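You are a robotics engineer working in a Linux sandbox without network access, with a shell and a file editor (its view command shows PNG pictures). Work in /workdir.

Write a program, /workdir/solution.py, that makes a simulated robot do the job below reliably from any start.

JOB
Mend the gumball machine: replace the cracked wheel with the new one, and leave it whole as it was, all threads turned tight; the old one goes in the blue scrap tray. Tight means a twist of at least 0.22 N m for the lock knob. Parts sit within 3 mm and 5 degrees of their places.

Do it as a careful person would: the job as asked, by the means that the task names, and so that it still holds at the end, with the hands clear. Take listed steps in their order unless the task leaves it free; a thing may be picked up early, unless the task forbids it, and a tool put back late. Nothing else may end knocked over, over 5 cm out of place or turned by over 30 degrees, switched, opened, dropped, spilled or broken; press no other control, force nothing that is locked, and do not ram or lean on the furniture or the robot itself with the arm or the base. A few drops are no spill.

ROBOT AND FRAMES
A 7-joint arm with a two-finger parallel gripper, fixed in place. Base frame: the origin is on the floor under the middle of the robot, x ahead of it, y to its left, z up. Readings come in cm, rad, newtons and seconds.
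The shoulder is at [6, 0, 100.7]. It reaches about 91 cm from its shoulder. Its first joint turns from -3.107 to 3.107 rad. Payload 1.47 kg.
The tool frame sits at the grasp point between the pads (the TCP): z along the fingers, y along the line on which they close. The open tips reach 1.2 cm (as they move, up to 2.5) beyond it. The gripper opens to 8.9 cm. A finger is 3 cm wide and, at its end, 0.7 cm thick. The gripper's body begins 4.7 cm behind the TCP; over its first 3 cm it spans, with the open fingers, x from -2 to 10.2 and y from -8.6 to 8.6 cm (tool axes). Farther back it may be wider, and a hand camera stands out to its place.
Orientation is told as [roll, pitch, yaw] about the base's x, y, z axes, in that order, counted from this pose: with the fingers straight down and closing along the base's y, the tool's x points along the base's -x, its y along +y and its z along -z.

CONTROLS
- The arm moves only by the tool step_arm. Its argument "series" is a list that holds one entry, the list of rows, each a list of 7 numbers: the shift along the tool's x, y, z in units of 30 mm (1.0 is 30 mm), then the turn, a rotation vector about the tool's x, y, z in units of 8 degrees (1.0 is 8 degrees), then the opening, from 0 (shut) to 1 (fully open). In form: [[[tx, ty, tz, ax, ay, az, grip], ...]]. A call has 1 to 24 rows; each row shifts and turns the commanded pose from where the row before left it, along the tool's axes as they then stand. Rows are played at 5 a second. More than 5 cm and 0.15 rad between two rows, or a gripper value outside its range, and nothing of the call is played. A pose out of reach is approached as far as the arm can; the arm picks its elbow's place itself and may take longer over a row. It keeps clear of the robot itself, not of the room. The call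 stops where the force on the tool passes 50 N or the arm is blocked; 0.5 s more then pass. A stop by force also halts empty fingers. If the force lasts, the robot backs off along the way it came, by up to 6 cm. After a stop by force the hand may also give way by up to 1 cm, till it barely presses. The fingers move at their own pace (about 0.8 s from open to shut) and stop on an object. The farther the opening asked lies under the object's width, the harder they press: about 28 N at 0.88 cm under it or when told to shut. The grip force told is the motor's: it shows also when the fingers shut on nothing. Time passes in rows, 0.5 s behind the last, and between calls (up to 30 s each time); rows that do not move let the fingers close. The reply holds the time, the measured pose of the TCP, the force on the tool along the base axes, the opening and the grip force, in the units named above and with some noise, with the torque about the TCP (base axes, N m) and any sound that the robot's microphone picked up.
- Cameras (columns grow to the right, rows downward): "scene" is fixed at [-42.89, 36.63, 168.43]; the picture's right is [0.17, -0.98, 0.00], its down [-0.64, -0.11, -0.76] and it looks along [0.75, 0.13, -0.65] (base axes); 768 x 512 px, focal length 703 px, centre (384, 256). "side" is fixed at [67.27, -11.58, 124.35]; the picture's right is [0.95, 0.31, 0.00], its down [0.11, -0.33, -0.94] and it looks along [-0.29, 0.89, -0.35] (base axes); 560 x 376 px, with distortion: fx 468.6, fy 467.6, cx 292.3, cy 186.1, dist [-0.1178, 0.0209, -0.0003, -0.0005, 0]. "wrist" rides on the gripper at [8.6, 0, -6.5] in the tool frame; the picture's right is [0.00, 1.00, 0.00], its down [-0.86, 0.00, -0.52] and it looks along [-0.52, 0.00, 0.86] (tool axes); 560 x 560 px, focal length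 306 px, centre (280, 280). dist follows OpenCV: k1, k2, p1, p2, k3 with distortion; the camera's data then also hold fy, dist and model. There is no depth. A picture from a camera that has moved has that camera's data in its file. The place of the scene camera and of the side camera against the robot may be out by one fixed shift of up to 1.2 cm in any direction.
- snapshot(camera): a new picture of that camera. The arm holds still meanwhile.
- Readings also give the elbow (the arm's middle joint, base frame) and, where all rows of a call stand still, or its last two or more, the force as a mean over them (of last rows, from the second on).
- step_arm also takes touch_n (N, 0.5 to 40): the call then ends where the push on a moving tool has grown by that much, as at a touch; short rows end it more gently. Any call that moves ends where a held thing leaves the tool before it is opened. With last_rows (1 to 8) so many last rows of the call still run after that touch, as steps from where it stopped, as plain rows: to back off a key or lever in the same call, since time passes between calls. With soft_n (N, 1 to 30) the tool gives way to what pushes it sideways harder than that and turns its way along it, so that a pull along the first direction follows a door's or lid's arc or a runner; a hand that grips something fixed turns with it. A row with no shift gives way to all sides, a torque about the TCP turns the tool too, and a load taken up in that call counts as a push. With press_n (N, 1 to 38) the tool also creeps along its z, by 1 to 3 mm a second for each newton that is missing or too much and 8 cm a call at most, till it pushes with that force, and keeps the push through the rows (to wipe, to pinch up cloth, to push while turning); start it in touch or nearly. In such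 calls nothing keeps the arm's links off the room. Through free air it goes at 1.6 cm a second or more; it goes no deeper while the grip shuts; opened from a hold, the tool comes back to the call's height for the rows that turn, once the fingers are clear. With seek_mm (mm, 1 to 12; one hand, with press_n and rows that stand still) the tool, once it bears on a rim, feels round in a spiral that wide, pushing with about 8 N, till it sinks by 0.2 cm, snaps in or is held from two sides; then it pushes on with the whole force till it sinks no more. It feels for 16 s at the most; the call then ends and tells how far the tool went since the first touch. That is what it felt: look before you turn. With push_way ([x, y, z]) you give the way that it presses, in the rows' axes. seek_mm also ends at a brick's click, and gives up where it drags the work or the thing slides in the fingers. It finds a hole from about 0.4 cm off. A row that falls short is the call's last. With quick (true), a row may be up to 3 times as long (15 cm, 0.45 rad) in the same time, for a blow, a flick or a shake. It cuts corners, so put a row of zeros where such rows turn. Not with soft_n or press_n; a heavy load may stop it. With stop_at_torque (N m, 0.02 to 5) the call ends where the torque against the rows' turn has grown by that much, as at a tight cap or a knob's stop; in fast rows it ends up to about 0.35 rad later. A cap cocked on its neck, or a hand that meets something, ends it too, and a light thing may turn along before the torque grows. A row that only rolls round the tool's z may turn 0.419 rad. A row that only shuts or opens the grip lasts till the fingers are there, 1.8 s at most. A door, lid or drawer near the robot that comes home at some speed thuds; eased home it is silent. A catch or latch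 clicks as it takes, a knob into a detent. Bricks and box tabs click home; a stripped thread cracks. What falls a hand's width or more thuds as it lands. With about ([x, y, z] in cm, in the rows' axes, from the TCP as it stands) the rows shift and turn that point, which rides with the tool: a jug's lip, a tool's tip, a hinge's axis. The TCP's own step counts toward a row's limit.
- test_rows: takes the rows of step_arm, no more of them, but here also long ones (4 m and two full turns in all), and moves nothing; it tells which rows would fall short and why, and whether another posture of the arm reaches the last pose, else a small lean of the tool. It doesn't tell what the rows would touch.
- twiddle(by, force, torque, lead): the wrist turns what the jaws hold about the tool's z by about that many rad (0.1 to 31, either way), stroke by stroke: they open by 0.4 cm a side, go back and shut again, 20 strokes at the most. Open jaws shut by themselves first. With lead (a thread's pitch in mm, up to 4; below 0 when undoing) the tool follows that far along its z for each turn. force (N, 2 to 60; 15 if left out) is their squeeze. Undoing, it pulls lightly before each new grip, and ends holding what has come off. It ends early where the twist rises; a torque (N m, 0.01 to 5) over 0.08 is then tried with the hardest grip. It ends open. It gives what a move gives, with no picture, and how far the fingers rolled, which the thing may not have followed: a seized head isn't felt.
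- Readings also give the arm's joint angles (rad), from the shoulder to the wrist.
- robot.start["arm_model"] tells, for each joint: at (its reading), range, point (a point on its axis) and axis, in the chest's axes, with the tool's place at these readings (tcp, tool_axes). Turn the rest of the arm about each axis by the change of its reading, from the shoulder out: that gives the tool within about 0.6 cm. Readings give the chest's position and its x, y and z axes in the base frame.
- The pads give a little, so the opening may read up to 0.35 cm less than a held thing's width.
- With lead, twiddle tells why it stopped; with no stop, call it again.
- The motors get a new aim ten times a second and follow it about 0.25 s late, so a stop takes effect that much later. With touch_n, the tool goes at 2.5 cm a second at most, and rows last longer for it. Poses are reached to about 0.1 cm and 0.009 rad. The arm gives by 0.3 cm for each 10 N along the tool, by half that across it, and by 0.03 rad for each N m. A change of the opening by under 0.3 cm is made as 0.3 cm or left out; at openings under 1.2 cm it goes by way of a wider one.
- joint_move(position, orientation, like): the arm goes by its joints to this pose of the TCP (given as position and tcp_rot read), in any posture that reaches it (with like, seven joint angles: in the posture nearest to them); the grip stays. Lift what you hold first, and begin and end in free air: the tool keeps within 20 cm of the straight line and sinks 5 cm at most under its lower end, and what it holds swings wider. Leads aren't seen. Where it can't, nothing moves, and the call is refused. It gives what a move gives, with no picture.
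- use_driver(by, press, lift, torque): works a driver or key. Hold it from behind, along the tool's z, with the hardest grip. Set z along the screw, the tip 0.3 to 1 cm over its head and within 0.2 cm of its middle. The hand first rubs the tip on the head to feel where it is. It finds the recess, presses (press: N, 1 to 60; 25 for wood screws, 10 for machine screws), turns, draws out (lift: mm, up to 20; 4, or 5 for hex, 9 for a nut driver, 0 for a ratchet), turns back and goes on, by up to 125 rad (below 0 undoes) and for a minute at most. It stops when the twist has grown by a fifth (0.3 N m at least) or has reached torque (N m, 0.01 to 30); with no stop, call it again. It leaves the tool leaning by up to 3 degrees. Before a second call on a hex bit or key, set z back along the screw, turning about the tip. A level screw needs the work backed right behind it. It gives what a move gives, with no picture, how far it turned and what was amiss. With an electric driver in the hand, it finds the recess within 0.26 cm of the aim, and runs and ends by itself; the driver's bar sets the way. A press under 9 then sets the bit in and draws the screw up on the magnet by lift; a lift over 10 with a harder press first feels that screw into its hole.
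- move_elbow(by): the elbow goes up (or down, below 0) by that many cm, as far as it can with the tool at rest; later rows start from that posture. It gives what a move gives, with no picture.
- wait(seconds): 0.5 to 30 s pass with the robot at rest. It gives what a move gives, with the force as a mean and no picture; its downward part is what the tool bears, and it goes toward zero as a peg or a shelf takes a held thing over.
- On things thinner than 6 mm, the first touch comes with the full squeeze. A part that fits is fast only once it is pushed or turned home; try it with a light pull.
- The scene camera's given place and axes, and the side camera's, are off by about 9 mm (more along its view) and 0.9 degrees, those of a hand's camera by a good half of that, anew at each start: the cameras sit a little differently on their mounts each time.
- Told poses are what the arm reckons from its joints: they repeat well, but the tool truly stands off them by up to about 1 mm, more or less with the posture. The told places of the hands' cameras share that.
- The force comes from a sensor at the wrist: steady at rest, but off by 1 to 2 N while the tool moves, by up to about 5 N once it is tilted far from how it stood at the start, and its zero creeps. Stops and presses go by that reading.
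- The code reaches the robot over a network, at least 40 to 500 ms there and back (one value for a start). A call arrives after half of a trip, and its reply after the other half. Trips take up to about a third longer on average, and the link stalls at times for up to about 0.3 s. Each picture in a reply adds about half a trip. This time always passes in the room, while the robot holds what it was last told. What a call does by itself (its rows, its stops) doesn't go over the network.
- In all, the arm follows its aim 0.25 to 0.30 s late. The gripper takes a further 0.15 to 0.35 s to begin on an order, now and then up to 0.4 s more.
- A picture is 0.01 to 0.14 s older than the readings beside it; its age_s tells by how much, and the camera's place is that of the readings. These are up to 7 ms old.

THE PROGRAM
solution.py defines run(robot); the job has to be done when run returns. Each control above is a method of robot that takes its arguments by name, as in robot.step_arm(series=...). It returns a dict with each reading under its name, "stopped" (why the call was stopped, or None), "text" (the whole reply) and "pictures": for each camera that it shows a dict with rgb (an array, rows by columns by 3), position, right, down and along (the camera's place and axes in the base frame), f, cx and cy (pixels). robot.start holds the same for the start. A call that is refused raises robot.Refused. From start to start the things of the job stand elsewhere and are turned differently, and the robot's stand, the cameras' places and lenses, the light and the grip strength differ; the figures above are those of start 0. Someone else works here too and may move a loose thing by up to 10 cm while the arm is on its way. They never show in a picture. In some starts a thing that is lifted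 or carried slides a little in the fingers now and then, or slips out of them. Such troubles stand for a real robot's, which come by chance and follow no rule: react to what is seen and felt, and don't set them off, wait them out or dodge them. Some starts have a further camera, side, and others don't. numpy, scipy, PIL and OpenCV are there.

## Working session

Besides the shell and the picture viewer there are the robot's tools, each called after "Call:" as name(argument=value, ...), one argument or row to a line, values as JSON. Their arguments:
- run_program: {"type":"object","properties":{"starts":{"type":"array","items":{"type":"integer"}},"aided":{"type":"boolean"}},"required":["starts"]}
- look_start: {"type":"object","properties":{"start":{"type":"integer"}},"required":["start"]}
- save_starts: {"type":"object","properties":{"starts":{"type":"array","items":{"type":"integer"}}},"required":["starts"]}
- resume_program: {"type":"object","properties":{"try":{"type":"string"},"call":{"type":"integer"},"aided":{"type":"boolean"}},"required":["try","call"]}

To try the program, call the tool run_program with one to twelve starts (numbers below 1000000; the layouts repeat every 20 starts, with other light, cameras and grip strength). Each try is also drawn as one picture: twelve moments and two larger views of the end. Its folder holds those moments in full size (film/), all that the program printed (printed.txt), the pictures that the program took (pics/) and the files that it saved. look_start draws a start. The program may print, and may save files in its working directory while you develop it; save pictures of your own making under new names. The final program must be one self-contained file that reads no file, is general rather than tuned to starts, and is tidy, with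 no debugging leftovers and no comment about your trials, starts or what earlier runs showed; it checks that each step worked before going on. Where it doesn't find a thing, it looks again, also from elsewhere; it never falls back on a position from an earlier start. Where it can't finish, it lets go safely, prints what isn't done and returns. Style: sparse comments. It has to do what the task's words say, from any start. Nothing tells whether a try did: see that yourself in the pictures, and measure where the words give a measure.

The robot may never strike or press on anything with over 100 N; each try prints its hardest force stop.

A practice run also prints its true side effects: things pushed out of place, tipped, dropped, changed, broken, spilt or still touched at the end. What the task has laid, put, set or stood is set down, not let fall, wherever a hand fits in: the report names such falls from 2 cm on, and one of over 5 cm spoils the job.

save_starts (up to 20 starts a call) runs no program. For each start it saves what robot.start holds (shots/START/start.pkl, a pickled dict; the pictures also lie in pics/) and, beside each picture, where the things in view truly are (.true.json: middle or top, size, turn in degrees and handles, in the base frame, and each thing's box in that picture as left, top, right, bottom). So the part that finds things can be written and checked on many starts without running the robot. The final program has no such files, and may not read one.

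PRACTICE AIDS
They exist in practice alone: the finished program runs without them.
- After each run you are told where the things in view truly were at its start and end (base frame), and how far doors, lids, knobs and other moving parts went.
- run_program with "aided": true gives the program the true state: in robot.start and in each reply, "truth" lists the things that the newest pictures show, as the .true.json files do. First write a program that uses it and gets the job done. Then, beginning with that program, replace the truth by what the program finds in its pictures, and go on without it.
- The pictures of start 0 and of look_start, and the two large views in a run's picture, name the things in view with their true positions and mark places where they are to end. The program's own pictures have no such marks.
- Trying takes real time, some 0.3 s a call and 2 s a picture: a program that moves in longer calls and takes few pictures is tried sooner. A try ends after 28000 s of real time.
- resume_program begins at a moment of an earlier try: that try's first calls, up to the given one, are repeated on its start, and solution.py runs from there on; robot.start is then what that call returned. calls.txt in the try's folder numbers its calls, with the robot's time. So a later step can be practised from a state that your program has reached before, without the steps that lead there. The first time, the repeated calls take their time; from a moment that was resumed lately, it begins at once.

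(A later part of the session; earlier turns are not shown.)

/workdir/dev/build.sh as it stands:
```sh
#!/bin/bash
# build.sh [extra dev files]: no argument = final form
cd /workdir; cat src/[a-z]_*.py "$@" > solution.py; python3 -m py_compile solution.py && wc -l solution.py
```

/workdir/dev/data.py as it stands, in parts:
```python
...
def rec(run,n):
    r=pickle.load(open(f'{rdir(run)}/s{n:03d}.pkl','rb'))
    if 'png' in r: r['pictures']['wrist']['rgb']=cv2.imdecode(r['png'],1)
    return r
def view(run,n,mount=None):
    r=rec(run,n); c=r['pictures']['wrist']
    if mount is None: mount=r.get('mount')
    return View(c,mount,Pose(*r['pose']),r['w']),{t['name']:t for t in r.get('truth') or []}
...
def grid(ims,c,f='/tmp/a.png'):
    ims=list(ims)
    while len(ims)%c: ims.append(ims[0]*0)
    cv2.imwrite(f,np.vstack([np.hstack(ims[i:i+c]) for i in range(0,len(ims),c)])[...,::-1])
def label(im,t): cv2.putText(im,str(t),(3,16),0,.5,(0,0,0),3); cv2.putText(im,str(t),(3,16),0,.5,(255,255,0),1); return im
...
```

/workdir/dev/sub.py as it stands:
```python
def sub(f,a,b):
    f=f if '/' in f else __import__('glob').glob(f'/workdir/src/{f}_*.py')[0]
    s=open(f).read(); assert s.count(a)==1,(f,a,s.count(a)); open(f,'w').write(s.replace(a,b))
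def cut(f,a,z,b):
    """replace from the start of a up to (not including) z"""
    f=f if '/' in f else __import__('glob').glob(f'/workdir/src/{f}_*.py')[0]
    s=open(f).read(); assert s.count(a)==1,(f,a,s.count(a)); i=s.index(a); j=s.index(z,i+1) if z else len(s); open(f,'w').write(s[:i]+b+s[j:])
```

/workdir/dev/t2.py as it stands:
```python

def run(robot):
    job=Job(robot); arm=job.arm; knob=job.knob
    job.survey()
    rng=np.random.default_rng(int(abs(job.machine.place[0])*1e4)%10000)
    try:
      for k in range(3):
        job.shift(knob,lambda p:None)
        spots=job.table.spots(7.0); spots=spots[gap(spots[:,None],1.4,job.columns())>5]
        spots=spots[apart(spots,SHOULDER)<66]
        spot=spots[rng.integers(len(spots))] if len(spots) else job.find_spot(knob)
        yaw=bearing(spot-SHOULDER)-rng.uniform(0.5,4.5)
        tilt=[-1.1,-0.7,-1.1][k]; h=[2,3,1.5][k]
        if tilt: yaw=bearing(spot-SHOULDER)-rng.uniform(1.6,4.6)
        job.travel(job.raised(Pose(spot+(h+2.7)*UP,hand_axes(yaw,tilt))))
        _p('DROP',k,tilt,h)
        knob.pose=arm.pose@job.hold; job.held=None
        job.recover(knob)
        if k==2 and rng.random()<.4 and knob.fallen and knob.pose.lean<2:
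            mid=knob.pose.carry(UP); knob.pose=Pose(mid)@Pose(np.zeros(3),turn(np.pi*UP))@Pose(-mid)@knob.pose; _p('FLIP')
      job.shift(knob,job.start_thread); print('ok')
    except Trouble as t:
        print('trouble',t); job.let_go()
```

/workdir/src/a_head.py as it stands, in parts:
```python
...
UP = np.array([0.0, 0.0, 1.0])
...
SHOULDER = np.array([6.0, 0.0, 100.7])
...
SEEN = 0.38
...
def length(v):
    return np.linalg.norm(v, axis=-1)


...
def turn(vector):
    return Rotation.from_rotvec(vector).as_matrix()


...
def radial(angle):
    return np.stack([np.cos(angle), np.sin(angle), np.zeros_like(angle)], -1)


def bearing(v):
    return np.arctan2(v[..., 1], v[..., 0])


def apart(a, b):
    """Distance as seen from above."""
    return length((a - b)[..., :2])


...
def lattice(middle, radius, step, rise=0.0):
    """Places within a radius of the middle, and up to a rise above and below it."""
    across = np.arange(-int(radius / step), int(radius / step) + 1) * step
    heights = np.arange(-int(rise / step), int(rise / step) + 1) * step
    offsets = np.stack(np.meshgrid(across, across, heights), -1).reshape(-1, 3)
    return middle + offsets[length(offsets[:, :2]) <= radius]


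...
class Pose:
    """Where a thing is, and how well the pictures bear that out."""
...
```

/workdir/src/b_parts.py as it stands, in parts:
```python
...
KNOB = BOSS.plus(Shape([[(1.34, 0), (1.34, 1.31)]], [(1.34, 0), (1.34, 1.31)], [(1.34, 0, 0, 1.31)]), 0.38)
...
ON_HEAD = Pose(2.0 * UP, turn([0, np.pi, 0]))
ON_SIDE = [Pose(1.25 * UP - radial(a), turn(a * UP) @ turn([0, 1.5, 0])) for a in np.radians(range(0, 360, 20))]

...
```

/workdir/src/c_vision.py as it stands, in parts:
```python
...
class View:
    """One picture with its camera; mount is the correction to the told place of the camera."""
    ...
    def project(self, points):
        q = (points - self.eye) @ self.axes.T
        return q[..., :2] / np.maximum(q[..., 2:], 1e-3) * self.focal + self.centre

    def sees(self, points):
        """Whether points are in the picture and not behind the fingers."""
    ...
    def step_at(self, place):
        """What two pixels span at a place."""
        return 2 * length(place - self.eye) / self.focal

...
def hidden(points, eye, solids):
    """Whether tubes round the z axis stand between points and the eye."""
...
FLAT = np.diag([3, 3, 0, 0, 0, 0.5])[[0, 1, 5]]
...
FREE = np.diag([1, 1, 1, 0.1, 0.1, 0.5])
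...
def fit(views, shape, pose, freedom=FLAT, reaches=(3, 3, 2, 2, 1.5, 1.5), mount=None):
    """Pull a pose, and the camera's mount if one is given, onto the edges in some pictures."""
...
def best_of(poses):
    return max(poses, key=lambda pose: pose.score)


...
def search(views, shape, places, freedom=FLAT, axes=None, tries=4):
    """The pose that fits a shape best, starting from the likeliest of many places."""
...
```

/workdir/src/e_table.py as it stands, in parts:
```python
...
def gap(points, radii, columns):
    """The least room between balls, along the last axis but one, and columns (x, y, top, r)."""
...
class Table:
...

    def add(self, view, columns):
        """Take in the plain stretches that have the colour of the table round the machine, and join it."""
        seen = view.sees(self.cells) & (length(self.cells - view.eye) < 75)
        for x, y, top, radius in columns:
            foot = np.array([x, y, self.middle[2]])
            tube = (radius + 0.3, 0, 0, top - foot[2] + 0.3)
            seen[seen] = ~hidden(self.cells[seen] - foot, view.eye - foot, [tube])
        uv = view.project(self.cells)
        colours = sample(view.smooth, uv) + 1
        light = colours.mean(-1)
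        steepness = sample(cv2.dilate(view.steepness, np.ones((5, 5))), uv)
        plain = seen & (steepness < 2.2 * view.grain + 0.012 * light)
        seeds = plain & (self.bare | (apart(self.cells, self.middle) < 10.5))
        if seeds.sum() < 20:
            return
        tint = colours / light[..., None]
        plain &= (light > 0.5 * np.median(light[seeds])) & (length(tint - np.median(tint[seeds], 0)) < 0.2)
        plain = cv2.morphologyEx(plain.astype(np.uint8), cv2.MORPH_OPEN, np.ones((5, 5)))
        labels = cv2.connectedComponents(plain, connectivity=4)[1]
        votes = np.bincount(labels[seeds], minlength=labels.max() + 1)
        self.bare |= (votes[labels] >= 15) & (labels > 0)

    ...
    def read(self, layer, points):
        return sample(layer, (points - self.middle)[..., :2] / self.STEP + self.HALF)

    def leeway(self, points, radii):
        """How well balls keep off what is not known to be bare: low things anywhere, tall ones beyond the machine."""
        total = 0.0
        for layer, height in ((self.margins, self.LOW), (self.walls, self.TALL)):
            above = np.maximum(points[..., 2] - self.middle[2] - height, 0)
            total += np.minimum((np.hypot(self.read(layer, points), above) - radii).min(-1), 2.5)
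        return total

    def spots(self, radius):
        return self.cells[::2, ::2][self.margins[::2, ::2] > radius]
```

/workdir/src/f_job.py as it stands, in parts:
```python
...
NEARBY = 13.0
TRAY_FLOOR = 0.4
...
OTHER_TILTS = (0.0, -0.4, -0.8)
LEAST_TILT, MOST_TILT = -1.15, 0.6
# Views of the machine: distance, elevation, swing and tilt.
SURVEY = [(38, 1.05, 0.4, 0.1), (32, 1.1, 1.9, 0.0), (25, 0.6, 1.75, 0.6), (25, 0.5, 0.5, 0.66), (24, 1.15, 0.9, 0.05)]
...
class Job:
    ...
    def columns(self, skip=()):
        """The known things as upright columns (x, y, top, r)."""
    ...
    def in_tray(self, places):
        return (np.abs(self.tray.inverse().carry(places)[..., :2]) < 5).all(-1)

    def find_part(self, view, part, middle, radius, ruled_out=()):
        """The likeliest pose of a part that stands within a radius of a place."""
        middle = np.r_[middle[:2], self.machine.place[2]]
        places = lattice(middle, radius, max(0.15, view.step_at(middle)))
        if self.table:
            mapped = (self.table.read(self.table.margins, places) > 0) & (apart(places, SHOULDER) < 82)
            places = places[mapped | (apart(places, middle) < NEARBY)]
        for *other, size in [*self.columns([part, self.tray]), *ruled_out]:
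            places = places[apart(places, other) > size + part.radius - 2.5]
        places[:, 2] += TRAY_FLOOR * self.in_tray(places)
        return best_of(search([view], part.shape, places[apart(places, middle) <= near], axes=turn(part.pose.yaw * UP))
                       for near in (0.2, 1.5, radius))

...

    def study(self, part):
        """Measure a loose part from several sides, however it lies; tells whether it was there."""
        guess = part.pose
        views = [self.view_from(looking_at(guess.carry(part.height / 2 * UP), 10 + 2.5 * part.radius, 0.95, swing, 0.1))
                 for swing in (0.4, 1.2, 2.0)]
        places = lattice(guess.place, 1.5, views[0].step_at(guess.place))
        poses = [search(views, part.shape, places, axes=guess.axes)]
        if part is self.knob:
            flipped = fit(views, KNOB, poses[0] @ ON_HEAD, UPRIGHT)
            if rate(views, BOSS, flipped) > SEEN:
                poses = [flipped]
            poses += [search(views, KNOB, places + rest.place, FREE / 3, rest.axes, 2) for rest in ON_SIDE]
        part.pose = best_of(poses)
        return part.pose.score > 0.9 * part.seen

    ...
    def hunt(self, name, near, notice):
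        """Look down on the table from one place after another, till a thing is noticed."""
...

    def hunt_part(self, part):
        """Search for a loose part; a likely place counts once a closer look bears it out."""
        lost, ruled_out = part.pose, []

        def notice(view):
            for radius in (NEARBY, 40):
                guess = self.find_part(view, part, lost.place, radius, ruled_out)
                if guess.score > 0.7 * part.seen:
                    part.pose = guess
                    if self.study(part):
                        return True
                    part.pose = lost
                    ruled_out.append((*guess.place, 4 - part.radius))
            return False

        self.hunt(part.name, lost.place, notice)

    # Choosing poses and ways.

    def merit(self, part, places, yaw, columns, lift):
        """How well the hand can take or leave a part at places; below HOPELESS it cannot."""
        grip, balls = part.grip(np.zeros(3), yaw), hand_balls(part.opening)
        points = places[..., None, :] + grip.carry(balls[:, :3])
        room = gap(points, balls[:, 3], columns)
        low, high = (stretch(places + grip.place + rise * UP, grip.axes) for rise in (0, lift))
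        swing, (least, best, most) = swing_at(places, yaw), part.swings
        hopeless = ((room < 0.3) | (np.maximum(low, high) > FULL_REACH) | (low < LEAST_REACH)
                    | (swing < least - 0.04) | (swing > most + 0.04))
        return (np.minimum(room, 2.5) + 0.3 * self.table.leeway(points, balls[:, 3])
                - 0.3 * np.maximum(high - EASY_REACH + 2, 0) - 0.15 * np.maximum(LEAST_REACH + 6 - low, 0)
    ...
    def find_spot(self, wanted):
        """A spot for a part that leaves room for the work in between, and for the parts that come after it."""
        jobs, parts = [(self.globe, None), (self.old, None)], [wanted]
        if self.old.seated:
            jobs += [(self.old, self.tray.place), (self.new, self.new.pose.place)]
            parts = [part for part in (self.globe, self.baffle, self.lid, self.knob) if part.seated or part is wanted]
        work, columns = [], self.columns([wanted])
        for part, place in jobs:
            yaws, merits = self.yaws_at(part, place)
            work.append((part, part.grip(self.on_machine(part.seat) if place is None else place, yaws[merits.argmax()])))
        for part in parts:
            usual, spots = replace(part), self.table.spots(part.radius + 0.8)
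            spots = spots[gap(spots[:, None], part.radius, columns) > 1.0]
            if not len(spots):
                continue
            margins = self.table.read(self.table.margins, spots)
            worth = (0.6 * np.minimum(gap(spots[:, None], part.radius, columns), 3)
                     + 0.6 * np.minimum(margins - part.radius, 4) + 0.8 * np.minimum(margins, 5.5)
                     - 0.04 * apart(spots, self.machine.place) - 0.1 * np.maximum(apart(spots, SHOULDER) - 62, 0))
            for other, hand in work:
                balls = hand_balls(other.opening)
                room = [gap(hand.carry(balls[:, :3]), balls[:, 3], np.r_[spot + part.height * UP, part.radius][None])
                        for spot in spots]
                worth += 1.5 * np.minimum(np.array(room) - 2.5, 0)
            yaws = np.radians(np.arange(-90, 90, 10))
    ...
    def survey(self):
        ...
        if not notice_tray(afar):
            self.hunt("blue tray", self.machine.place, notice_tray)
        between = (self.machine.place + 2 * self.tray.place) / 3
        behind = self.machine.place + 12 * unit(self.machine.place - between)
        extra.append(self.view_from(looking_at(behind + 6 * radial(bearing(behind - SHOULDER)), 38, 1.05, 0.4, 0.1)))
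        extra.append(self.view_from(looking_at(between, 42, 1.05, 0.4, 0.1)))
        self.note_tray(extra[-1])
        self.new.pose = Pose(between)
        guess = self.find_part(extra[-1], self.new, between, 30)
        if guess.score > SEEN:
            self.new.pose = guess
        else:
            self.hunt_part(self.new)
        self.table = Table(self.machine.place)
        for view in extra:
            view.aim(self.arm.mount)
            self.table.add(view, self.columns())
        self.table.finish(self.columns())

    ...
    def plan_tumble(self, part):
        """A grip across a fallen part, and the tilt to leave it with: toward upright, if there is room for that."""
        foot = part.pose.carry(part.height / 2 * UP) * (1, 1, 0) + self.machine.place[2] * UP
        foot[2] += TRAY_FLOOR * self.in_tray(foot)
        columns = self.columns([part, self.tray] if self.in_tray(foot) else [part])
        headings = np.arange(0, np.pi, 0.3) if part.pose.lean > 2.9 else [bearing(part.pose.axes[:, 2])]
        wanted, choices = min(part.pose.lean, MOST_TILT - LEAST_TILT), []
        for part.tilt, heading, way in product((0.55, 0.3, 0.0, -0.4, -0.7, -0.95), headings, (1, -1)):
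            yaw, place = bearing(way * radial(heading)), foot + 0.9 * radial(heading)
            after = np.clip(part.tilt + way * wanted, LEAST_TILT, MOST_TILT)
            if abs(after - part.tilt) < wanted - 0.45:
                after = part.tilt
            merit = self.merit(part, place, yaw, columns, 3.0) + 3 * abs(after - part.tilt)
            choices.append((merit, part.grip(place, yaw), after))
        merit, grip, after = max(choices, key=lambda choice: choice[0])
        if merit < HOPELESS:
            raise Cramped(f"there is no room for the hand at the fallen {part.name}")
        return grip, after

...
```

View /tmp/a.png

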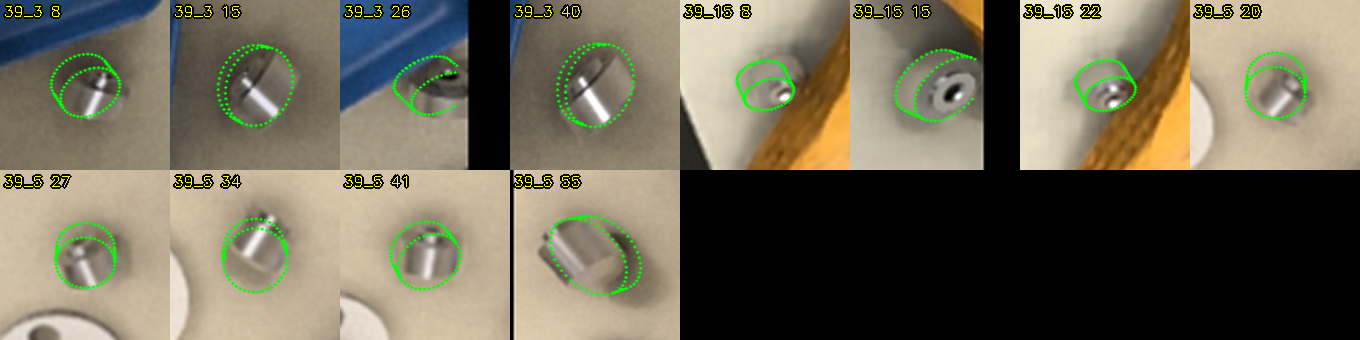

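```bash
cd /workdir && cat > dev/st.py <<'E'
import sys,re; sys.path.insert(0,'dev')
from data import *
from multiprocessing import Pool
cases=[]
for d in sorted(glob.glob('runs/03[89]_*')):
    run=d[6:8]+'_'+d.split('start')[1]; looks=[]
    for l in open(d+'/log.txt'):
        m=re.search(r'look s(\d+)',l)
        if m: looks.append(int(m[1]))
        m=re.search(r'study \[([^\]]*)\]',l)
        if m: g=np.array(m[1].split(),float)
        if 'study ->' in l:
            t=[x for n in looks[-3:] for x in rec(run,n)['truth'] or [] if x['name']=='lock knob']
            t=t[-1] if t and apart(np.array(t[-1]['centre']),g)<3 else None
            cases.append((run,looks[-3:],g,t))
def hp(v,s):
    if not s: return v
    r=v.rgb.astype(np.float32); r=r-0.8*cv2.GaussianBlur(r,(0,0),s)
    w=View(dict(rgb=r,position=v.eye,right=v.axes[0],down=v.axes[1],along=v.axes[2],f=v.focal,cx=v.centre[0]+.5,cy=v.centre[1]+.5),None,v.hand,v.width); return w
def go(c):
    run,ns,g,t=c; out=''
    for s in (0,3):
        V=[hp(view(run,n)[0],s) for n in ns]
        places=lattice(g,1.5,V[0].step_at(g))
        up=search(V,KNOB,places)
        ps=[search(V,KNOB,places+r.place,FREE/3,r.axes,2) for r in ON_SIDE]
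        b=best_of(ps); o=best_of([p for p in ps if p.axes[:,2]@b.axes[:,2]<0.8])
        out+=' | up %.2f side %.2f (%4.0f) next %.2f (%4.0f)'%(up.score,b.score,np.degrees(bearing(b.axes[:,2])),o.score,np.degrees(bearing(o.axes[:,2])))
    return '%6s %3d %4s %5s'%(run,ns[0],t and t['tilt'],t and t['yaw'])+out
if __name__=='__main__':
    neg=[c for c in cases if not c[3]][::6]; pos=[c for c in cases if c[3] and c[3]['tilt'] not in (0,180)]; ups=[c for c in cases if c[3] and c[3]['tilt'] in (0,180)][::5]
    for r in Pool(8).map(go,pos+ups+neg): print(r)
E
OMP_NUM_THREADS=1 python3 dev/st.py
```

```text
  38_0   9  140  65.0 | up 0.31 side 0.31 (-179) next 0.27 ( 140) | up 0.39 side 0.38 ( 180) next 0.33 ( 139)
  38_1  19   85 -175.0 | up 0.31 side 0.51 (  97) next 0.30 (-160) | up 0.24 side 0.52 (  97) next 0.27 (-158)
  38_1  43   85 169.0 | up 0.32 side 0.54 (  77) next 0.30 (-101) | up 0.27 side 0.54 (  77) next 0.28 (-100)
 38_12  16   85 -78.0 | up 0.36 side 0.59 (-164) next 0.36 (  19) | up 0.30 side 0.58 (-164) next 0.38 (  19)
 38_12  28   85 -156.0 | up 0.37 side 0.49 ( 117) next 0.30 (-160) | up 0.37 side 0.52 ( 117) next 0.32 ( -61)
 38_17  45   85  76.0 | up 0.34 side 0.68 ( 167) next 0.31 (  -2) | up 0.34 side 0.64 ( 166) next 0.35 ( -18)
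 39_12  28   85 -44.0 | up 0.29 side 0.57 (  44) next 0.40 (-139) | up 0.30 side 0.59 (  44) next 0.44 (-139)
 39_12  39   85 -44.0 | up 0.33 side 0.57 (  44) next 0.40 (-139) | up 0.30 side 0.59 (  44) next 0.44 (-139)
 39_12  44   85 -48.0 | up 0.30 side 0.57 (  40) next 0.42 (-139) | up 0.31 side 0.58 (  40) next 0.44 (-140)
 39_13  22   85 -62.0 | up 0.30 side 0.57 (  28) next 0.33 (-159) | up 0.30 side 0.46 (  26) next 0.38 (-158)
 39_13  29   85 -62.0 | up 0.30 side 0.36 (  25) next 0.33 (-143) | up 0.30 side 0.48 (  26) next 0.37 (-143)
 39_17  12   85   0.0 | up 0.34 side 0.59 (  93) next 0.31 ( -98) | up 0.29 side 0.49 (  96) next 0.35 ( -97)
  39_5  24   85  68.0 | up 0.28 side 0.37 ( 164) next 0.31 ( -16) | up 0.32 side 0.34 ( -16) next 0.34 ( 177)
  39_5  56   85  68.0 | up 0.30 side 0.38 ( 163) next 0.35 (  -2) | up 0.27 side 0.40 ( 162) next 0.37 (  -3)
  39_5  69   85  66.0 | up 0.27 side 0.46 ( -14) next 0.35 ( 161) | up 0.28 side 0.40 ( -16) next 0.40 ( 162)
  39_8  16   85  35.0 | up 0.28 side 0.56 ( 115) next 0.26 ( -62) | up 0.25 side 0.55 ( 115) next 0.28 ( -62)
  38_1   9    0 109.0 | up 0.59 side 0.28 (-159) next 0.26 ( 159) | up 0.60 side 0.28 (-180) next 0.26 (-139)
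 38_11   9    0  98.0 | up 0.67 side 0.32 ( 180) next 0.30 ( 118) | up 0.67 side 0.35 ( 179) next 0.31 ( 140)
 38_15  16    0 -159.0 | up 0.59 side 0.32 (-159) next 0.28 ( 162) | up 0.62 side 0.32 (-180) next 0.27 (-141)
  38_8  16  180  87.0 | up 0.67 side 0.27 (-162) next 0.26 ( 140) | up 0.66 side 0.29 (-162) next 0.28 ( 160)
 39_13  12  180 119.0 | up 0.71 side 0.32 ( 179) next 0.30 (-141) | up 0.71 side 0.37 (-161) next 0.31 ( 160)
  39_5  16  180 -43.0 | up 0.64 side 0.30 (-160) next 0.29 ( 162) | up 0.61 side 0.27 ( 160) next 0.26 (-159)
  38_0  12 None  None | up 0.25 side 0.24 ( 139) next 0.17 (-140) | up 0.25 side 0.24 ( 139) next 0.18 (-139)
  38_0  33 None  None | up 0.13 side 0.21 (  63) next 0.16 (-139) | up 0.13 side 0.20 (  62) next 0.15 (-139)
 38_11  33 None  None | up 0.21 side 0.25 ( 102) next 0.25 (-102) | up 0.18 side 0.22 ( 101) next 0.22 (-107)
 39_11   9 None  None | up 0.22 side 0.33 (-137) next 0.23 (  62) | up 0.22 side 0.28 (-140) next 0.24 (  41)
 39_11  30 None  None | up 0.16 side 0.18 ( -21) next 0.16 (  39) | up 0.09 side 0.12 (  20) next 0.10 (  58)
 39_11  50 None  None | up 0.18 side 0.21 ( 139) next 0.20 ( -40) | up 0.17 side 0.22 ( -41) next 0.21 ( 140)
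 39_13   9 None  None | up 0.22 side 0.22 ( 140) next 0.21 (-178) | up 0.22 side 0.22 (  80) next 0.22 (-178)
 39_15  23 None  None | up 0.21 side 0.23 ( 139) next 0.21 ( -40) | up 0.24 side 0.22 (-180) next 0.21 ( -40)
 39_15  44 None  None | up 0.25 side 0.24 (-180) next 0.23 (  -0) | up 0.23 side 0.25 (-139) next 0.25 (  58)
  39_3  12 None  None | up 0.17 side 0.18 (-120) next 0.17 ( 180) | up 0.16 side 0.22 (-178) next 0.22 (-120)
  39_3  34 None  None | up 0.13 side 0.13 ( -59) next 0.13 ( -19) | up 0.08 side 0.09 ( -39) next 0.08 (-119)
  39_5  21 None  None | up 0.19 side 0.22 (-100) next 0.21 ( 139) | up 0.21 side 0.23 ( 140) next 0.20 (-139)
  39_5  45 None  None | up 0.11 side 0.17 ( -39) next 0.15 (   2) | up 0.10 side 0.15 (   2) next 0.15 ( -41)
  39_8  28 None  None | up 0.26 side 0.22 ( 158) next 0.21 (  62) | up 0.27 side 0.22 ( 160) next 0.21 (  62)
  39_8  49 None  None | up 0.20 side 0.23 (-139) next 0.18 (  40) | up 0.23 side 0.25 (-140) next 0.20 (  59)
```

```bash
cd /workdir && python3 - <<'E'
s=open('dev/st.py').read()
i=s.index("def go(c)"); j=s.index("if __name__")
s=s[:i]+'''SIDE10=[Pose(1.3 * UP - radial(a), turn(a * UP) @ turn([0, 1.49, 0])) for a in np.radians(range(0, 360, 10))]
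def go(c):
    run,ns,g,t=c; out=''
    V=[view(run,n)[0] for n in ns]
    places=lattice(g,1.5,V[0].step_at(g))
    for mode in (0,1,2):
        t0=time.time()
        if mode==0: ps=[search(V,KNOB,places+r.place,FREE/3,r.axes,2) for r in SIDE10]
        if mode==1: ps=[fit(V,KNOB,p,FREE/3,(5,4,3,2,1.5,1.5)) for p in ps]
        if mode==2: ps=[search(V,KNOB,places+r.place,FLAT,r.axes,2) for r in SIDE10]
        b=best_of(ps); o=best_of([p for p in ps if p.axes[:,2]@b.axes[:,2]<0.8])
        out+=' | %.2f (%4.0f) z %.2f next %.2f (%4.0f) %.0fs'%(b.score,np.degrees(bearing(b.axes[:,2])),b.place[2]-g[2],o.score,np.degrees(bearing(o.axes[:,2])),time.time()-t0)
    return '%6s %3d %4s %5s'%(run,ns[0],t and t['tilt'],t and t['yaw'])+out
'''+s[j:].replace('pos+ups+neg','pos+neg[:6]')
open('dev/st.py','w').write(s)
E
OMP_NUM_THREADS=1 python3 dev/st.py; cat > /tmp/v.py <<'E'
import sys,re; sys.path.insert(0,'dev')
from data import *
ims=[]
for n in (24,25,26,56,57,58):
    v,t=view('39_5',n); P=np.array(t['lock knob']['centre']); uv=v.project(P)
    k=300/(5.0*v.focal/length(v.eye-P))
    M=np.array([[k,0,150-k*uv[0]],[0,k,150-k*uv[1]]]); ims.append(label(cv2.warpAffine(v.rgb,M,(300,300),flags=cv2.INTER_CUBIC),'%d %.0f'%(n,np.degrees(bearing(v.eye-P)))))
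grid(ims,3)
E
python3 /tmp/v.py
```

```text
  38_0   9  140  65.0 | 0.31 (-179) z 1.27 next 0.26 (-122) 9s | 0.32 ( 171) z 1.26 next 0.27 (-149) 4s | 0.31 (-179) z 1.30 next 0.26 (-122) 8s
  38_1  19   85 -175.0 | 0.51 (  97) z 1.26 next 0.31 ( -88) 9s | 0.51 (  97) z 1.26 next 0.34 ( -86) 4s | 0.50 (  97) z 1.30 next 0.30 ( -88) 8s
  38_1  43   85 169.0 | 0.55 (  77) z 1.24 next 0.33 (-108) 9s | 0.55 (  77) z 1.23 next 0.35 (-106) 3s | 0.51 (  77) z 1.30 next 0.33 (-108) 8s
 38_12  16   85 -78.0 | 0.59 (-164) z 1.29 next 0.36 (  18) 9s | 0.59 (-164) z 1.30 next 0.38 (  18) 3s | 0.58 (-164) z 1.30 next 0.34 (  19) 8s
 38_12  28   85 -156.0 | 0.49 ( 117) z 1.18 next 0.30 (-160) 8s | 0.50 ( 117) z 1.17 next 0.31 ( 178) 4s | 0.45 ( 117) z 1.30 next 0.30 (-161) 7s
 38_17  45   85  76.0 | 0.69 ( 169) z 1.24 next 0.34 ( -10) 9s | 0.69 ( 168) z 1.24 next 0.42 ( -12) 4s | 0.65 ( 168) z 1.30 next 0.32 ( -10) 8s
 39_12  28   85 -44.0 | 0.57 (  44) z 1.21 next 0.39 (-139) 9s | 0.58 (  44) z 1.20 next 0.42 (-138) 4s | 0.51 (  43) z 1.30 next 0.39 (-139) 8s
 39_12  39   85 -44.0 | 0.57 (  44) z 1.26 next 0.40 (-139) 8s | 0.57 (  44) z 1.24 next 0.41 (-138) 4s | 0.54 (  44) z 1.30 next 0.37 (-138) 8s
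 39_12  44   85 -48.0 | 0.57 (  40) z 1.21 next 0.37 (-139) 9s | 0.57 (  40) z 1.20 next 0.41 (-139) 3s | 0.50 (  40) z 1.30 next 0.34 (-139) 7s
 39_13  22   85 -62.0 | 0.61 (  30) z 1.20 next 0.37 (-150) 8s | 0.61 (  30) z 1.20 next 0.39 (-151) 3s | 0.53 (  30) z 1.30 next 0.35 (-149) 8s
 39_13  29   85 -62.0 | 0.62 (  30) z 1.23 next 0.38 (-150) 8s | 0.63 (  30) z 1.23 next 0.38 (-147) 3s | 0.58 (  30) z 1.30 next 0.37 (-150) 8s
 39_17  12   85   0.0 | 0.59 (  93) z 1.21 next 0.38 ( -91) 8s | 0.59 (  93) z 1.21 next 0.39 ( -91) 3s | 0.51 (  92) z 1.30 next 0.34 ( -91) 7s
  39_5  24   85  68.0 | 0.53 (  -9) z 1.19 next 0.39 ( 170) 8s | 0.53 (  -9) z 1.19 next 0.43 ( 170) 3s | 0.41 (  -9) z 1.30 next 0.32 ( 172) 7s
  39_5  56   85  68.0 | 0.53 ( -10) z 1.24 next 0.37 ( 163) 8s | 0.53 ( -10) z 1.23 next 0.39 ( 165) 3s | 0.49 (  -9) z 1.30 next 0.35 ( 163) 8s
  39_5  69   85  66.0 | 0.53 ( -12) z 1.21 next 0.35 ( 171) 8s | 0.54 ( -12) z 1.21 next 0.39 ( 169) 3s | 0.46 ( -12) z 1.30 next 0.33 ( 162) 7s
  39_8  16   85  35.0 | 0.56 ( 115) z 1.20 next 0.26 ( -71) 8s | 0.56 ( 114) z 1.18 next 0.27 (-150) 3s | 0.44 ( 113) z 1.30 next 0.26 ( -71) 8s
  38_0  12 None  None | 0.24 ( 140) z 1.31 next 0.18 ( -49) 6s | 0.25 ( 135) z 1.30 next 0.23 ( -91) 2s | 0.24 ( 140) z 1.30 next 0.18 ( -50) 5s
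  38_0  33 None  None | 0.19 (  60) z 1.22 next 0.16 (-149) 5s | 0.20 (  61) z 1.16 next 0.17 (-149) 2s | 0.19 (  61) z 1.30 next 0.15 (-149) 5s
 38_11  33 None  None | 0.25 ( 101) z 1.33 next 0.23 ( -80) 5s | 0.25 ( 102) z 1.42 next 0.23 ( -99) 2s | 0.25 ( 101) z 1.30 next 0.22 (-102) 5s
 39_11   9 None  None | 0.31 (-132) z 1.28 next 0.30 (  48) 6s | 0.32 (-137) z 1.35 next 0.30 (  48) 2s | 0.30 (-138) z 1.30 next 0.29 (  48) 5s
 39_11  30 None  None | 0.19 ( -20) z 1.21 next 0.17 (  37) 5s | 0.19 ( -21) z 1.12 next 0.17 (  37) 2s | 0.19 ( -21) z 1.30 next 0.17 (  21) 5s
 39_11  50 None  None | 0.23 ( 140) z 1.27 next 0.23 ( -39) 6s | 0.23 ( -38) z 1.19 next 0.23 ( 140) 2s | 0.22 ( 140) z 1.30 next 0.22 ( -48) 5s
```

View /tmp/a.png

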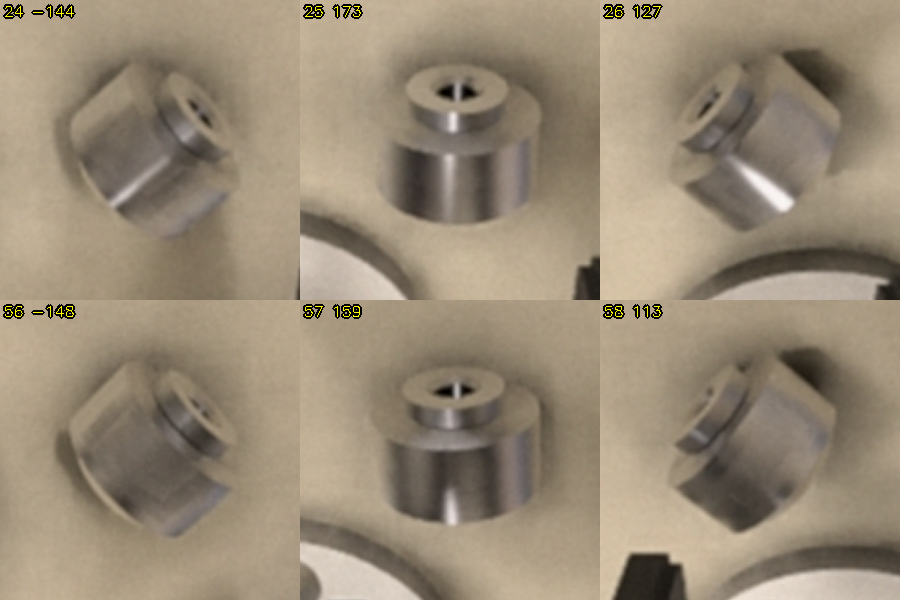

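```bash
cd /workdir && cat > /tmp/e.py <<'E'
import sys; sys.path.insert(0,'dev')
from sub import *
sub('b','Pose(1.25 * UP - radial(a), turn(a * UP) @ turn([0, 1.5, 0])) for a in np.radians(range(0, 360, 20))','Pose(1.25 * UP - radial(a), turn(a * UP) @ turn([0, 1.49, 0])) for a in np.radians(range(0, 360, 10))')
sub('f','return part.pose.score > 0.9 * part.seen','return part.pose.score > part.seen')
sub('e','''        seen = view.sees(self.cells) & (length(self.cells - view.eye) < 75)
        for x, y, top, radius in columns:
            foot = np.array([x, y, self.middle[2]])
            tube = (radius + 0.3, 0, 0, top - foot[2] + 0.3)
            seen[seen] = ~hidden(self.cells[seen] - foot, view.eye - foot, [tube])
''','''        seen = self.in_sight(view, self.cells, columns, 0.3)
''')
sub('e','''    def add(self, view, columns):''','''    def in_sight(self, view, places, columns, slack):
        seen = view.sees(places) & (length(places - view.eye) < 75)
        for x, y, top, radius in columns:
            foot = np.array([x, y, self.middle[2]])
            tube = (radius + slack, 0, 0, top - foot[2] + slack)
            seen[seen] = ~hidden(places[seen] - foot, view.eye - foot, [tube])
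        return seen

    def add(self, view, columns):''')
cut('f','    def find_part(','    def study(','''    def places_for(self, view, part, middle, radius):
        """Where a part could stand within a radius of a place."""
        places = lattice(np.r_[middle[:2], self.machine.place[2]], radius, max(0.15, view.step_at(middle)))
        for *other, size in self.columns([part, self.tray]):
            places = places[apart(places, other) > size + part.radius - 2.5]
        places[:, 2] += TRAY_FLOOR * self.in_tray(places)
        return places[apart(places, SHOULDER) < 84]

    def note_part(self, view, part, radius=NEARBY):
        """Measure a loose part anew; tells whether it was there."""
        places = self.places_for(view, part, part.pose.place, radius)
        pose = best_of(search([view], part.shape, places[apart(places, part.pose.place) <= near],
                              axes=turn(part.pose.yaw * UP)) for near in (0.2, 1.5, radius))
        if pose.score > part.seen:
            part.pose = pose
        return pose.score > part.seen

''')
cut('f','    def hunt_part(','    # Choosing poses','''    def hunt_part(self, part):
        """Search for a loose part, in the open first; a likely place counts once a closer look bears it out."""
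        lost, ruled_out = part.pose, []

        def notice(view):
            places = self.places_for(view, part, lost.place, 40)
            areas = [(apart(places, lost.place) < 4, 0.6), (apart(places, lost.place) < NEARBY, 0.9)]
            if self.table:
                margins = self.table.margins_round(places, 2.0)
                in_sight = self.table.in_sight(view, places, self.columns([part]), part.radius)
                areas.insert(1, (in_sight & (margins.min(-1) > 0), 0.6))
                areas.append((margins.max(-1) > 0, 1.0))
            else:
                areas.append((apart(places, self.machine.place) < 35, 1.0))
            for area, share in areas:
                for place in ruled_out:
                    area &= apart(places, place) > 1.5
                guess = search([view], part.shape, places[area])
                if guess.score > share * part.seen:
                    part.pose = guess
                    if self.study(part):
                        return True
                    part.pose = lost
                    ruled_out.append(guess.place)
            return False

        self.hunt(part.name, lost.place, notice)

''')
sub('e','''    def leeway(self''','''    def margins_round(self, places, radius):
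        return self.read(self.margins, places[:, None] + radius * radial(np.arange(6.0)))

    def leeway(self''')
sub('f','''        guess = self.find_part(extra[-1], self.new, between, 30)
        if guess.score > SEEN:
            self.new.pose = guess
        else:
            self.hunt_part(self.new)
''','''        if not self.note_part(extra[-1], self.new, 30):
            self.hunt_part(self.new)
''')
sub('f','''        for part.tilt, heading, way in product((0.55, 0.3, 0.0, -0.4, -0.7, -0.95), headings, (1, -1)):
            yaw, place = bearing(way * radial(heading)), foot + 0.9 * radial(heading)
            after = np.clip(part.tilt + way * wanted, LEAST_TILT, MOST_TILT)
            if abs(after - part.tilt) < wanted - 0.45:
''','''        for part.tilt, heading, way, along in product(TUMBLE_TILTS, headings, (1, -1), (0.9, 0.0, -0.9)):
            yaw, place = bearing(way * radial(heading)), foot + along * radial(heading)
            after = np.clip(part.tilt + way * wanted, LEAST_TILT, MOST_TILT)
            if along <= 0 or abs(after - part.tilt) < wanted - 0.45:
''')
sub('f','+ 3 * abs(after - part.tilt)','+ 4 * abs(after - part.tilt) - abs(along)')
sub('f','LEAST_TILT, MOST_TILT = -1.15, 0.6\n','TUMBLE_TILTS, LEAST_TILT, MOST_TILT = (0.55, 0.3, 0.0, -0.4, -0.7, -0.95), -1.15, 0.6\n')
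sub('f','''        if self.old.seated:
            jobs +=''','''        if self.old.seated and not wanted.fallen:
            jobs +=''')
sub('f','0.6 * np.minimum(gap(spots[:, None], part.radius, columns), 3)','0.6 * np.minimum(gap(spots[:, None], part.radius, columns), 6 if wanted.fallen else 3)')
s=open('dev/t2.py').read()
s=s.replace("tilt=[-1.1,-0.7,-1.1][k]; h=[2,3,1.5][k]","tilt=[0,-1.1,-1.1][k]; h=[7,0.3,0.3][k]").replace("k==2 and rng.random()<.4","False")
open('dev/t2.py','w').write(s)
E
python3 /tmp/e.py; dev/build.sh dev/tail.py dev/t2.py
```

```text
1655 solution.py
```

Call:
run_program(
  starts=[3,8,11,15,5,13,4,18],
  aided=true,
)

```text
start 3: the program ran to its end; ended at 578 s after 352 calls; force stops 0; side effects: gm knob is still touched; picture: runs/040_start3/film.png
truly, at the start (base frame, cm): new wheel middle [26.0, 42.6, 75.0], turned 10.0 degrees; baffle plate middle [42.4, 36.1, 81.5], turned -45.0 degrees; clear globe middle [42.4, 36.1, 85.9], turned -45.0 degrees; globe lid middle [42.4, 36.1, 91.3], turned -45.0 degrees; lock knob middle [42.4, 36.1, 93.4], turned -45.0 degrees; cracked wheel middle [42.4, 36.1, 79.6], turned -45.0 degrees; blue scrap tray top [29.3, 59.3, 74.4], turned -39.0 degrees; machine body middle [42.0, 35.7, 83.7], turned -45.0 degrees; blue scrap tray middle [29.3, 59.3, 75.1], turned -39.0 degrees
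truly, at the end (base frame, cm): new wheel middle [26.0, 42.6, 75.0], turned 10.0 degrees; baffle plate middle [42.4, 36.0, 81.6], turned -45.0 degrees; clear globe middle [42.4, 36.0, 85.9], turned -45.0 degrees; globe lid middle [42.4, 36.0, 91.4], turned -45.0 degrees; lock knob middle [42.4, 36.0, 94.0], turned -3.0 degrees; cracked wheel middle [42.4, 36.0, 79.6], turned -45.0 degrees; blue scrap tray top [29.1, 59.2, 74.4], turned -39.0 degrees; machine body middle [42.0, 35.6, 83.7], turned -45.0 degrees; blue scrap tray middle [29.1, 59.2, 75.1], turned -39.0 degrees; gumball machine leaflet middle [59.1, 69.9, 87.3], turned -39.0 degrees
truly, parts that move: drawer lock key turns from 0 (shut) to 90 (open) degrees: 0 at the start, 0 to 0 on the way, 0 at the end
ok

start 8: the program ran to its end; ended at 330 s after 190 calls; force stops 0; side effects: gm knob is still touched; picture: runs/040_start8/film.png
truly, at the start (base frame, cm): new wheel middle [46.4, 42.3, 75.0], turned -47.0 degrees; baffle plate middle [49.5, 29.0, 81.5], turned -45.0 degrees; clear globe middle [49.5, 29.0, 85.9], turned -45.0 degrees; globe lid middle [49.5, 29.0, 91.3], turned -45.0 degrees; lock knob middle [49.5, 29.0, 93.4], turned -45.0 degrees; cracked wheel middle [49.5, 29.0, 79.6], turned -45.0 degrees; blue scrap tray top [33.1, 53.0, 74.4], turned -22.0 degrees; drawer lock key middle [44.9, -20.4, 82.8], turned to 0.0 degrees (shut 0.0, open 90.0)
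truly, at the end (base frame, cm): new wheel middle [46.4, 42.3, 75.0], turned -47.0 degrees; baffle plate middle [49.5, 29.0, 81.5], turned -45.0 degrees; clear globe middle [49.5, 29.0, 85.9], turned -45.0 degrees; globe lid middle [49.5, 29.0, 91.3], turned -45.0 degrees; lock knob middle [49.5, 29.0, 94.0], turned -159.0 degrees; cracked wheel middle [49.5, 29.0, 79.6], turned -45.0 degrees; blue scrap tray top [33.1, 53.0, 74.4], turned -22.0 degrees; machine body middle [49.1, 28.6, 83.7], turned -45.0 degrees; blue scrap tray middle [33.1, 53.0, 75.1], turned -22.0 degrees; gumball machine leaflet middle [72.3, 65.4, 87.3], turned -58.0 degrees
truly, parts that move: drawer lock key turns from 0 (shut) to 90 (open) degrees: 0 at the start, 0 to 0 on the way, 0 at the end
ok

start 11: the program ran to its end; ended at 392 s after 259 calls; force stops 0; side effects: gm knob is still touched; picture: runs/040_start11/film.png
truly, at the start (base frame, cm): new wheel middle [18.7, 43.1, 75.0], turned -180.0 degrees; baffle plate middle [38.9, 32.5, 81.5], turned -45.0 degrees; clear globe middle [38.9, 32.5, 85.9], turned -45.0 degrees; globe lid middle [38.9, 32.5, 91.3], turned -45.0 degrees; lock knob middle [38.9, 32.5, 93.4], turned -45.0 degrees; cracked wheel middle [38.9, 32.5, 79.6], turned -45.0 degrees; blue scrap tray top [26.7, 54.4, 74.4], turned -48.0 degrees; minus key middle [55.7, -22.0, 92.7], slid to -0.0 (shut 0.0, open 0.3); void key middle [54.5, -23.2, 92.7], slid to -0.0 (shut 0.0, open 0.3); escape key middle [57.0, -23.3, 93.1], slid to -0.0 (shut 0.0, open 0.3); refund key middle [55.8, -24.5, 93.1], slid to -0.0 (shut 0.0, open 0.3)
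truly, at the end (base frame, cm): new wheel middle [18.7, 43.1, 75.0], turned -180.0 degrees; baffle plate middle [38.9, 32.5, 81.5], turned -45.0 degrees; clear globe middle [38.9, 32.5, 85.9], turned -45.0 degrees; globe lid middle [38.9, 32.5, 91.4], turned -45.0 degrees; lock knob middle [38.9, 32.5, 94.0], turned 3.0 degrees; cracked wheel middle [38.9, 32.5, 79.6], turned -45.0 degrees; blue scrap tray top [26.5, 54.6, 74.4], turned -47.0 degrees; machine body middle [38.5, 32.1, 83.7], turned -45.0 degrees; blue scrap tray middle [26.5, 54.6, 75.1], turned -47.0 degrees; gumball machine leaflet middle [55.6, 65.9, 87.3], turned -37.0 degrees
truly, parts that move: minus key slides from 0 (shut) to 3 (open) mm: -0 at the start, -0 to -0 on the way, -0 at the end; void key slides from 0 (shut) to 3 (open) mm: -0 at the start, -0 to -0 on the way, -0 at the end; escape key slides from 0 (shut) to 3 (open) mm: -0 at the start, -0 to -0 on the way, -0 at the end; refund key slides from 0 (shut) to 3 (open) mm: -0 at the start, -0 to -0 on the way, -0 at the end; drawer lock key turns from 0 (shut) to 90 (open) degrees: 0 at the start, 0 to 0 on the way, 0 at the end
ok

start 15: the program ran to its end; ended at 206 s after 128 calls; force stops 0; side effects: none; picture: runs/040_start15/film.png
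truly, at the start (base frame, cm): new wheel middle [32.2, 58.3, 75.0], turned -32.0 degrees; baffle plate middle [35.3, 43.1, 81.5], turned -45.0 degrees; clear globe middle [35.3, 43.1, 85.9], turned -45.0 degrees; globe lid middle [35.3, 43.1, 91.3], turned -45.0 degrees; lock knob middle [35.3, 43.1, 93.4], turned -45.0 degrees; cracked wheel middle [35.3, 43.1, 79.6], turned -45.0 degrees; blue scrap tray top [10.0, 62.4, 74.4], turned -36.0 degrees; drawer lock key middle [30.8, -6.3, 82.8], turned to 0.0 degrees (shut 0.0, open 90.0); minus key middle [52.2, -11.4, 92.7], slid to -0.0 (shut 0.0, open 0.3); void key middle [51.0, -12.6, 92.7], slid to -0.0 (shut 0.0, open 0.3); number 0 key middle [48.3, -15.2, 92.7], slid to -0.0 (shut 0.0, open 0.3); double zero key middle [46.5, -17.1, 92.7], slid to -0.0 (shut 0.0, open 0.3); escape key middle [53.5, -12.7, 93.1], slid to -0.0 (shut 0.0, open 0.3); coin middle [39.6, -8.8, 82.1], turned 81.0 degrees; coin middle [34.0, -10.6, 82.1], turned -58.0 degrees; refund key middle [52.3, -13.9, 93.1], slid to -0.0 (shut 0.0, open 0.3)
truly, at the end (base frame, cm): new wheel middle [32.2, 58.3, 75.0], turned -32.0 degrees; baffle plate middle [35.3, 43.1, 81.5], turned -45.0 degrees; clear globe middle [35.3, 43.1, 85.9], turned -45.0 degrees; globe lid middle [35.3, 43.1, 91.3], turned -45.0 degrees; lock knob middle [20.0, 55.5, 75.3], turned -8.0 degrees; cracked wheel middle [35.3, 43.1, 79.6], turned -45.0 degrees; blue scrap tray top [10.0, 62.4, 74.4], turned -36.0 degrees; machine body middle [34.9, 42.7, 83.7], turned -45.0 degrees; blue scrap tray middle [10.0, 62.4, 75.1], turned -36.0 degrees; gumball machine leaflet middle [51.4, 73.5, 87.3], turned -42.0 degrees
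truly, parts that move: drawer lock key turns from 0 (shut) to 90 (open) degrees: 0 at the start, 0 to 0 on the way, 0 at the end; minus key slides from 0 (shut) to 3 (open) mm: -0 at the start, -0 to -0 on the way, -0 at the end; void key slides from 0 (shut) to 3 (open) mm: -0 at the start, -0 to -0 on the way, -0 at the end; number 0 key slides from 0 (shut) to 3 (open) mm: -0 at the start, -0 to -0 on the way, -0 at the end; double zero key slides from 0 (shut) to 3 (open) mm: -0 at the start, -0 to -0 on the way, -0 at the end; escape key slides from 0 (shut) to 3 (open) mm: -0 at the start, -0 to -0 on the way, -0 at the end; refund key slides from 0 (shut) to 3 (open) mm: -0 at the start, -0 to -0 on the way, -0 at the end
trouble the lock knob slipped out of the fingers

start 5: the program ran to its end; ended at 370 s after 223 calls; force stops 0; side effects: gm knob is still touched; picture: runs/040_start5/film.png
truly, at the start (base frame, cm): new wheel middle [36.2, 36.0, 75.0], turned -44.0 degrees; baffle plate middle [49.5, 29.0, 81.5], turned -45.0 degrees; clear globe middle [49.5, 29.0, 85.9], turned -45.0 degrees; globe lid middle [49.5, 29.0, 91.3], turned -45.0 degrees; lock knob middle [49.5, 29.0, 93.4], turned -45.0 degrees; cracked wheel middle [49.5, 29.0, 79.6], turned -45.0 degrees; blue scrap tray top [33.4, 52.8, 74.4], turned -20.0 degrees; blue scrap tray middle [33.4, 52.8, 75.1], turned -20.0 degrees
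truly, at the end (base frame, cm): new wheel middle [36.2, 36.0, 75.0], turned -44.0 degrees; baffle plate middle [49.5, 29.0, 81.6], turned -45.0 degrees; clear globe middle [49.5, 29.0, 85.9], turned -45.0 degrees; globe lid middle [49.5, 29.0, 91.4], turned -45.0 degrees; lock knob middle [49.5, 29.0, 94.0], turned -99.0 degrees; cracked wheel middle [49.5, 29.0, 79.6], turned -45.0 degrees; blue scrap tray top [33.4, 52.8, 74.4], turned -20.0 degrees; machine body middle [49.1, 28.6, 83.7], turned -45.0 degrees; gumball machine leaflet middle [63.3, 58.7, 87.3], turned -61.0 degrees; blue scrap tray middle [33.4, 52.8, 75.1], turned -20.0 degrees
ok

start 13: the program ran to its end; ended at 373 s after 251 calls; force stops 0; side effects: gm knob on the floor; picture: runs/040_start13/film.png
truly, at the start (base frame, cm): new wheel middle [29.3, 55.0, 75.0], turned -147.0 degrees; baffle plate middle [38.9, 46.7, 81.5], turned -45.0 degrees; clear globe middle [38.9, 46.7, 85.9], turned -45.0 degrees; globe lid middle [38.9, 46.7, 91.3], turned -45.0 degrees; lock knob middle [38.9, 46.7, 93.4], turned -45.0 degrees; cracked wheel middle [38.9, 46.7, 79.6], turned -45.0 degrees; blue scrap tray top [15.6, 66.1, 74.4], turned -44.0 degrees; machine body middle [38.5, 46.3, 83.7], turned -45.0 degrees
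truly, at the end (base frame, cm): new wheel middle [29.3, 55.0, 75.0], turned -147.0 degrees; baffle plate middle [38.9, 46.7, 81.5], turned -45.0 degrees; clear globe middle [38.9, 46.7, 85.9], turned -45.0 degrees; globe lid middle [38.8, 46.7, 91.3], turned -44.0 degrees; lock knob middle [8.8, 26.9, 1.3], turned 58.0 degrees; cracked wheel middle [38.9, 46.7, 79.6], turned -45.0 degrees; blue scrap tray top [15.6, 66.1, 74.4], turned -44.0 degrees; machine body middle [38.5, 46.3, 83.7], turned -45.0 degrees; gumball machine leaflet middle [55.8, 80.0, 87.3], turned -47.0 degrees; blue scrap tray middle [15.6, 66.1, 75.1], turned -44.0 degrees
truly, parts that move: minus key slides from 0 (shut) to 3 (open) mm: -0 at the start, -0 to -0 on the way, -0 at the end; void key slides from 0 (shut) to 3 (open) mm: -0 at the start, -0 to -0 on the way, -0 at the end; number 0 key slides from 0 (shut) to 3 (open) mm: -0 at the start, -0 to -0 on the way, -0 at the end
trouble the lock knob is not to be seen

start 4: the program ran to its end; ended at 414 s after 234 calls; force stops 0; side effects: gm knob is still touched; picture: runs/040_start4/film.png
truly, at the start (base frame, cm): new wheel middle [40.0, 61.2, 75.0], turned 146.0 degrees; baffle plate middle [49.5, 50.2, 81.5], turned -45.0 degrees; clear globe middle [49.5, 50.2, 85.9], turned -45.0 degrees; globe lid middle [49.5, 50.2, 91.3], turned -45.0 degrees; lock knob middle [49.5, 50.2, 93.4], turned -45.0 degrees; cracked wheel middle [49.5, 50.2, 79.6], turned -45.0 degrees; blue scrap tray top [31.1, 75.9, 74.4], turned -20.0 degrees
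truly, at the end (base frame, cm): new wheel middle [40.0, 61.2, 75.0], turned 146.0 degrees; baffle plate middle [49.5, 50.2, 81.6], turned -45.0 degrees; clear globe middle [49.5, 50.2, 85.9], turned -45.0 degrees; globe lid middle [49.5, 50.2, 91.4], turned -45.0 degrees; lock knob middle [49.5, 50.2, 94.0], turned 88.0 degrees; cracked wheel middle [49.5, 50.2, 79.6], turned -45.0 degrees; blue scrap tray top [31.1, 75.9, 74.4], turned -20.0 degrees; machine body middle [49.1, 49.8, 83.7], turned -45.0 degrees; gumball machine leaflet middle [61.6, 81.2, 87.3], turned -46.0 degrees; blue scrap tray middle [31.1, 75.9, 75.1], turned -20.0 degrees
ok

start 18: the program ran to its end; ended at 476 s after 303 calls; force stops 0; side effects: gm knob is still touched; picture: runs/040_start18/film.png
truly, at the start (base frame, cm): new wheel middle [27.9, 47.4, 75.0], turned -109.0 degrees; baffle plate middle [38.9, 32.5, 81.5], turned -45.0 degrees; clear globe middle [38.9, 32.5, 85.9], turned -45.0 degrees; globe lid middle [38.9, 32.5, 91.3], turned -45.0 degrees; lock knob middle [38.9, 32.5, 93.4], turned -45.0 degrees; cracked wheel middle [38.9, 32.5, 79.6], turned -45.0 degrees; blue scrap tray top [13.4, 54.4, 74.4], turned -45.0 degrees
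truly, at the end (base frame, cm): new wheel middle [27.9, 47.4, 75.0], turned -109.0 degrees; baffle plate middle [38.8, 32.5, 81.6], turned -44.0 degrees; clear globe middle [38.8, 32.5, 85.9], turned -44.0 degrees; globe lid middle [38.8, 32.5, 91.4], turned -44.0 degrees; lock knob middle [38.8, 32.5, 94.0], turned 57.0 degrees; cracked wheel middle [38.8, 32.5, 79.6], turned -44.0 degrees; blue scrap tray top [13.4, 54.4, 74.4], turned -45.0 degrees; machine body middle [38.4, 32.1, 83.7], turned -44.0 degrees; blue scrap tray middle [13.4, 54.4, 75.1], turned -45.0 degrees; gumball machine leaflet middle [58.6, 65.5, 87.3], turned -55.0 degrees
ok
```

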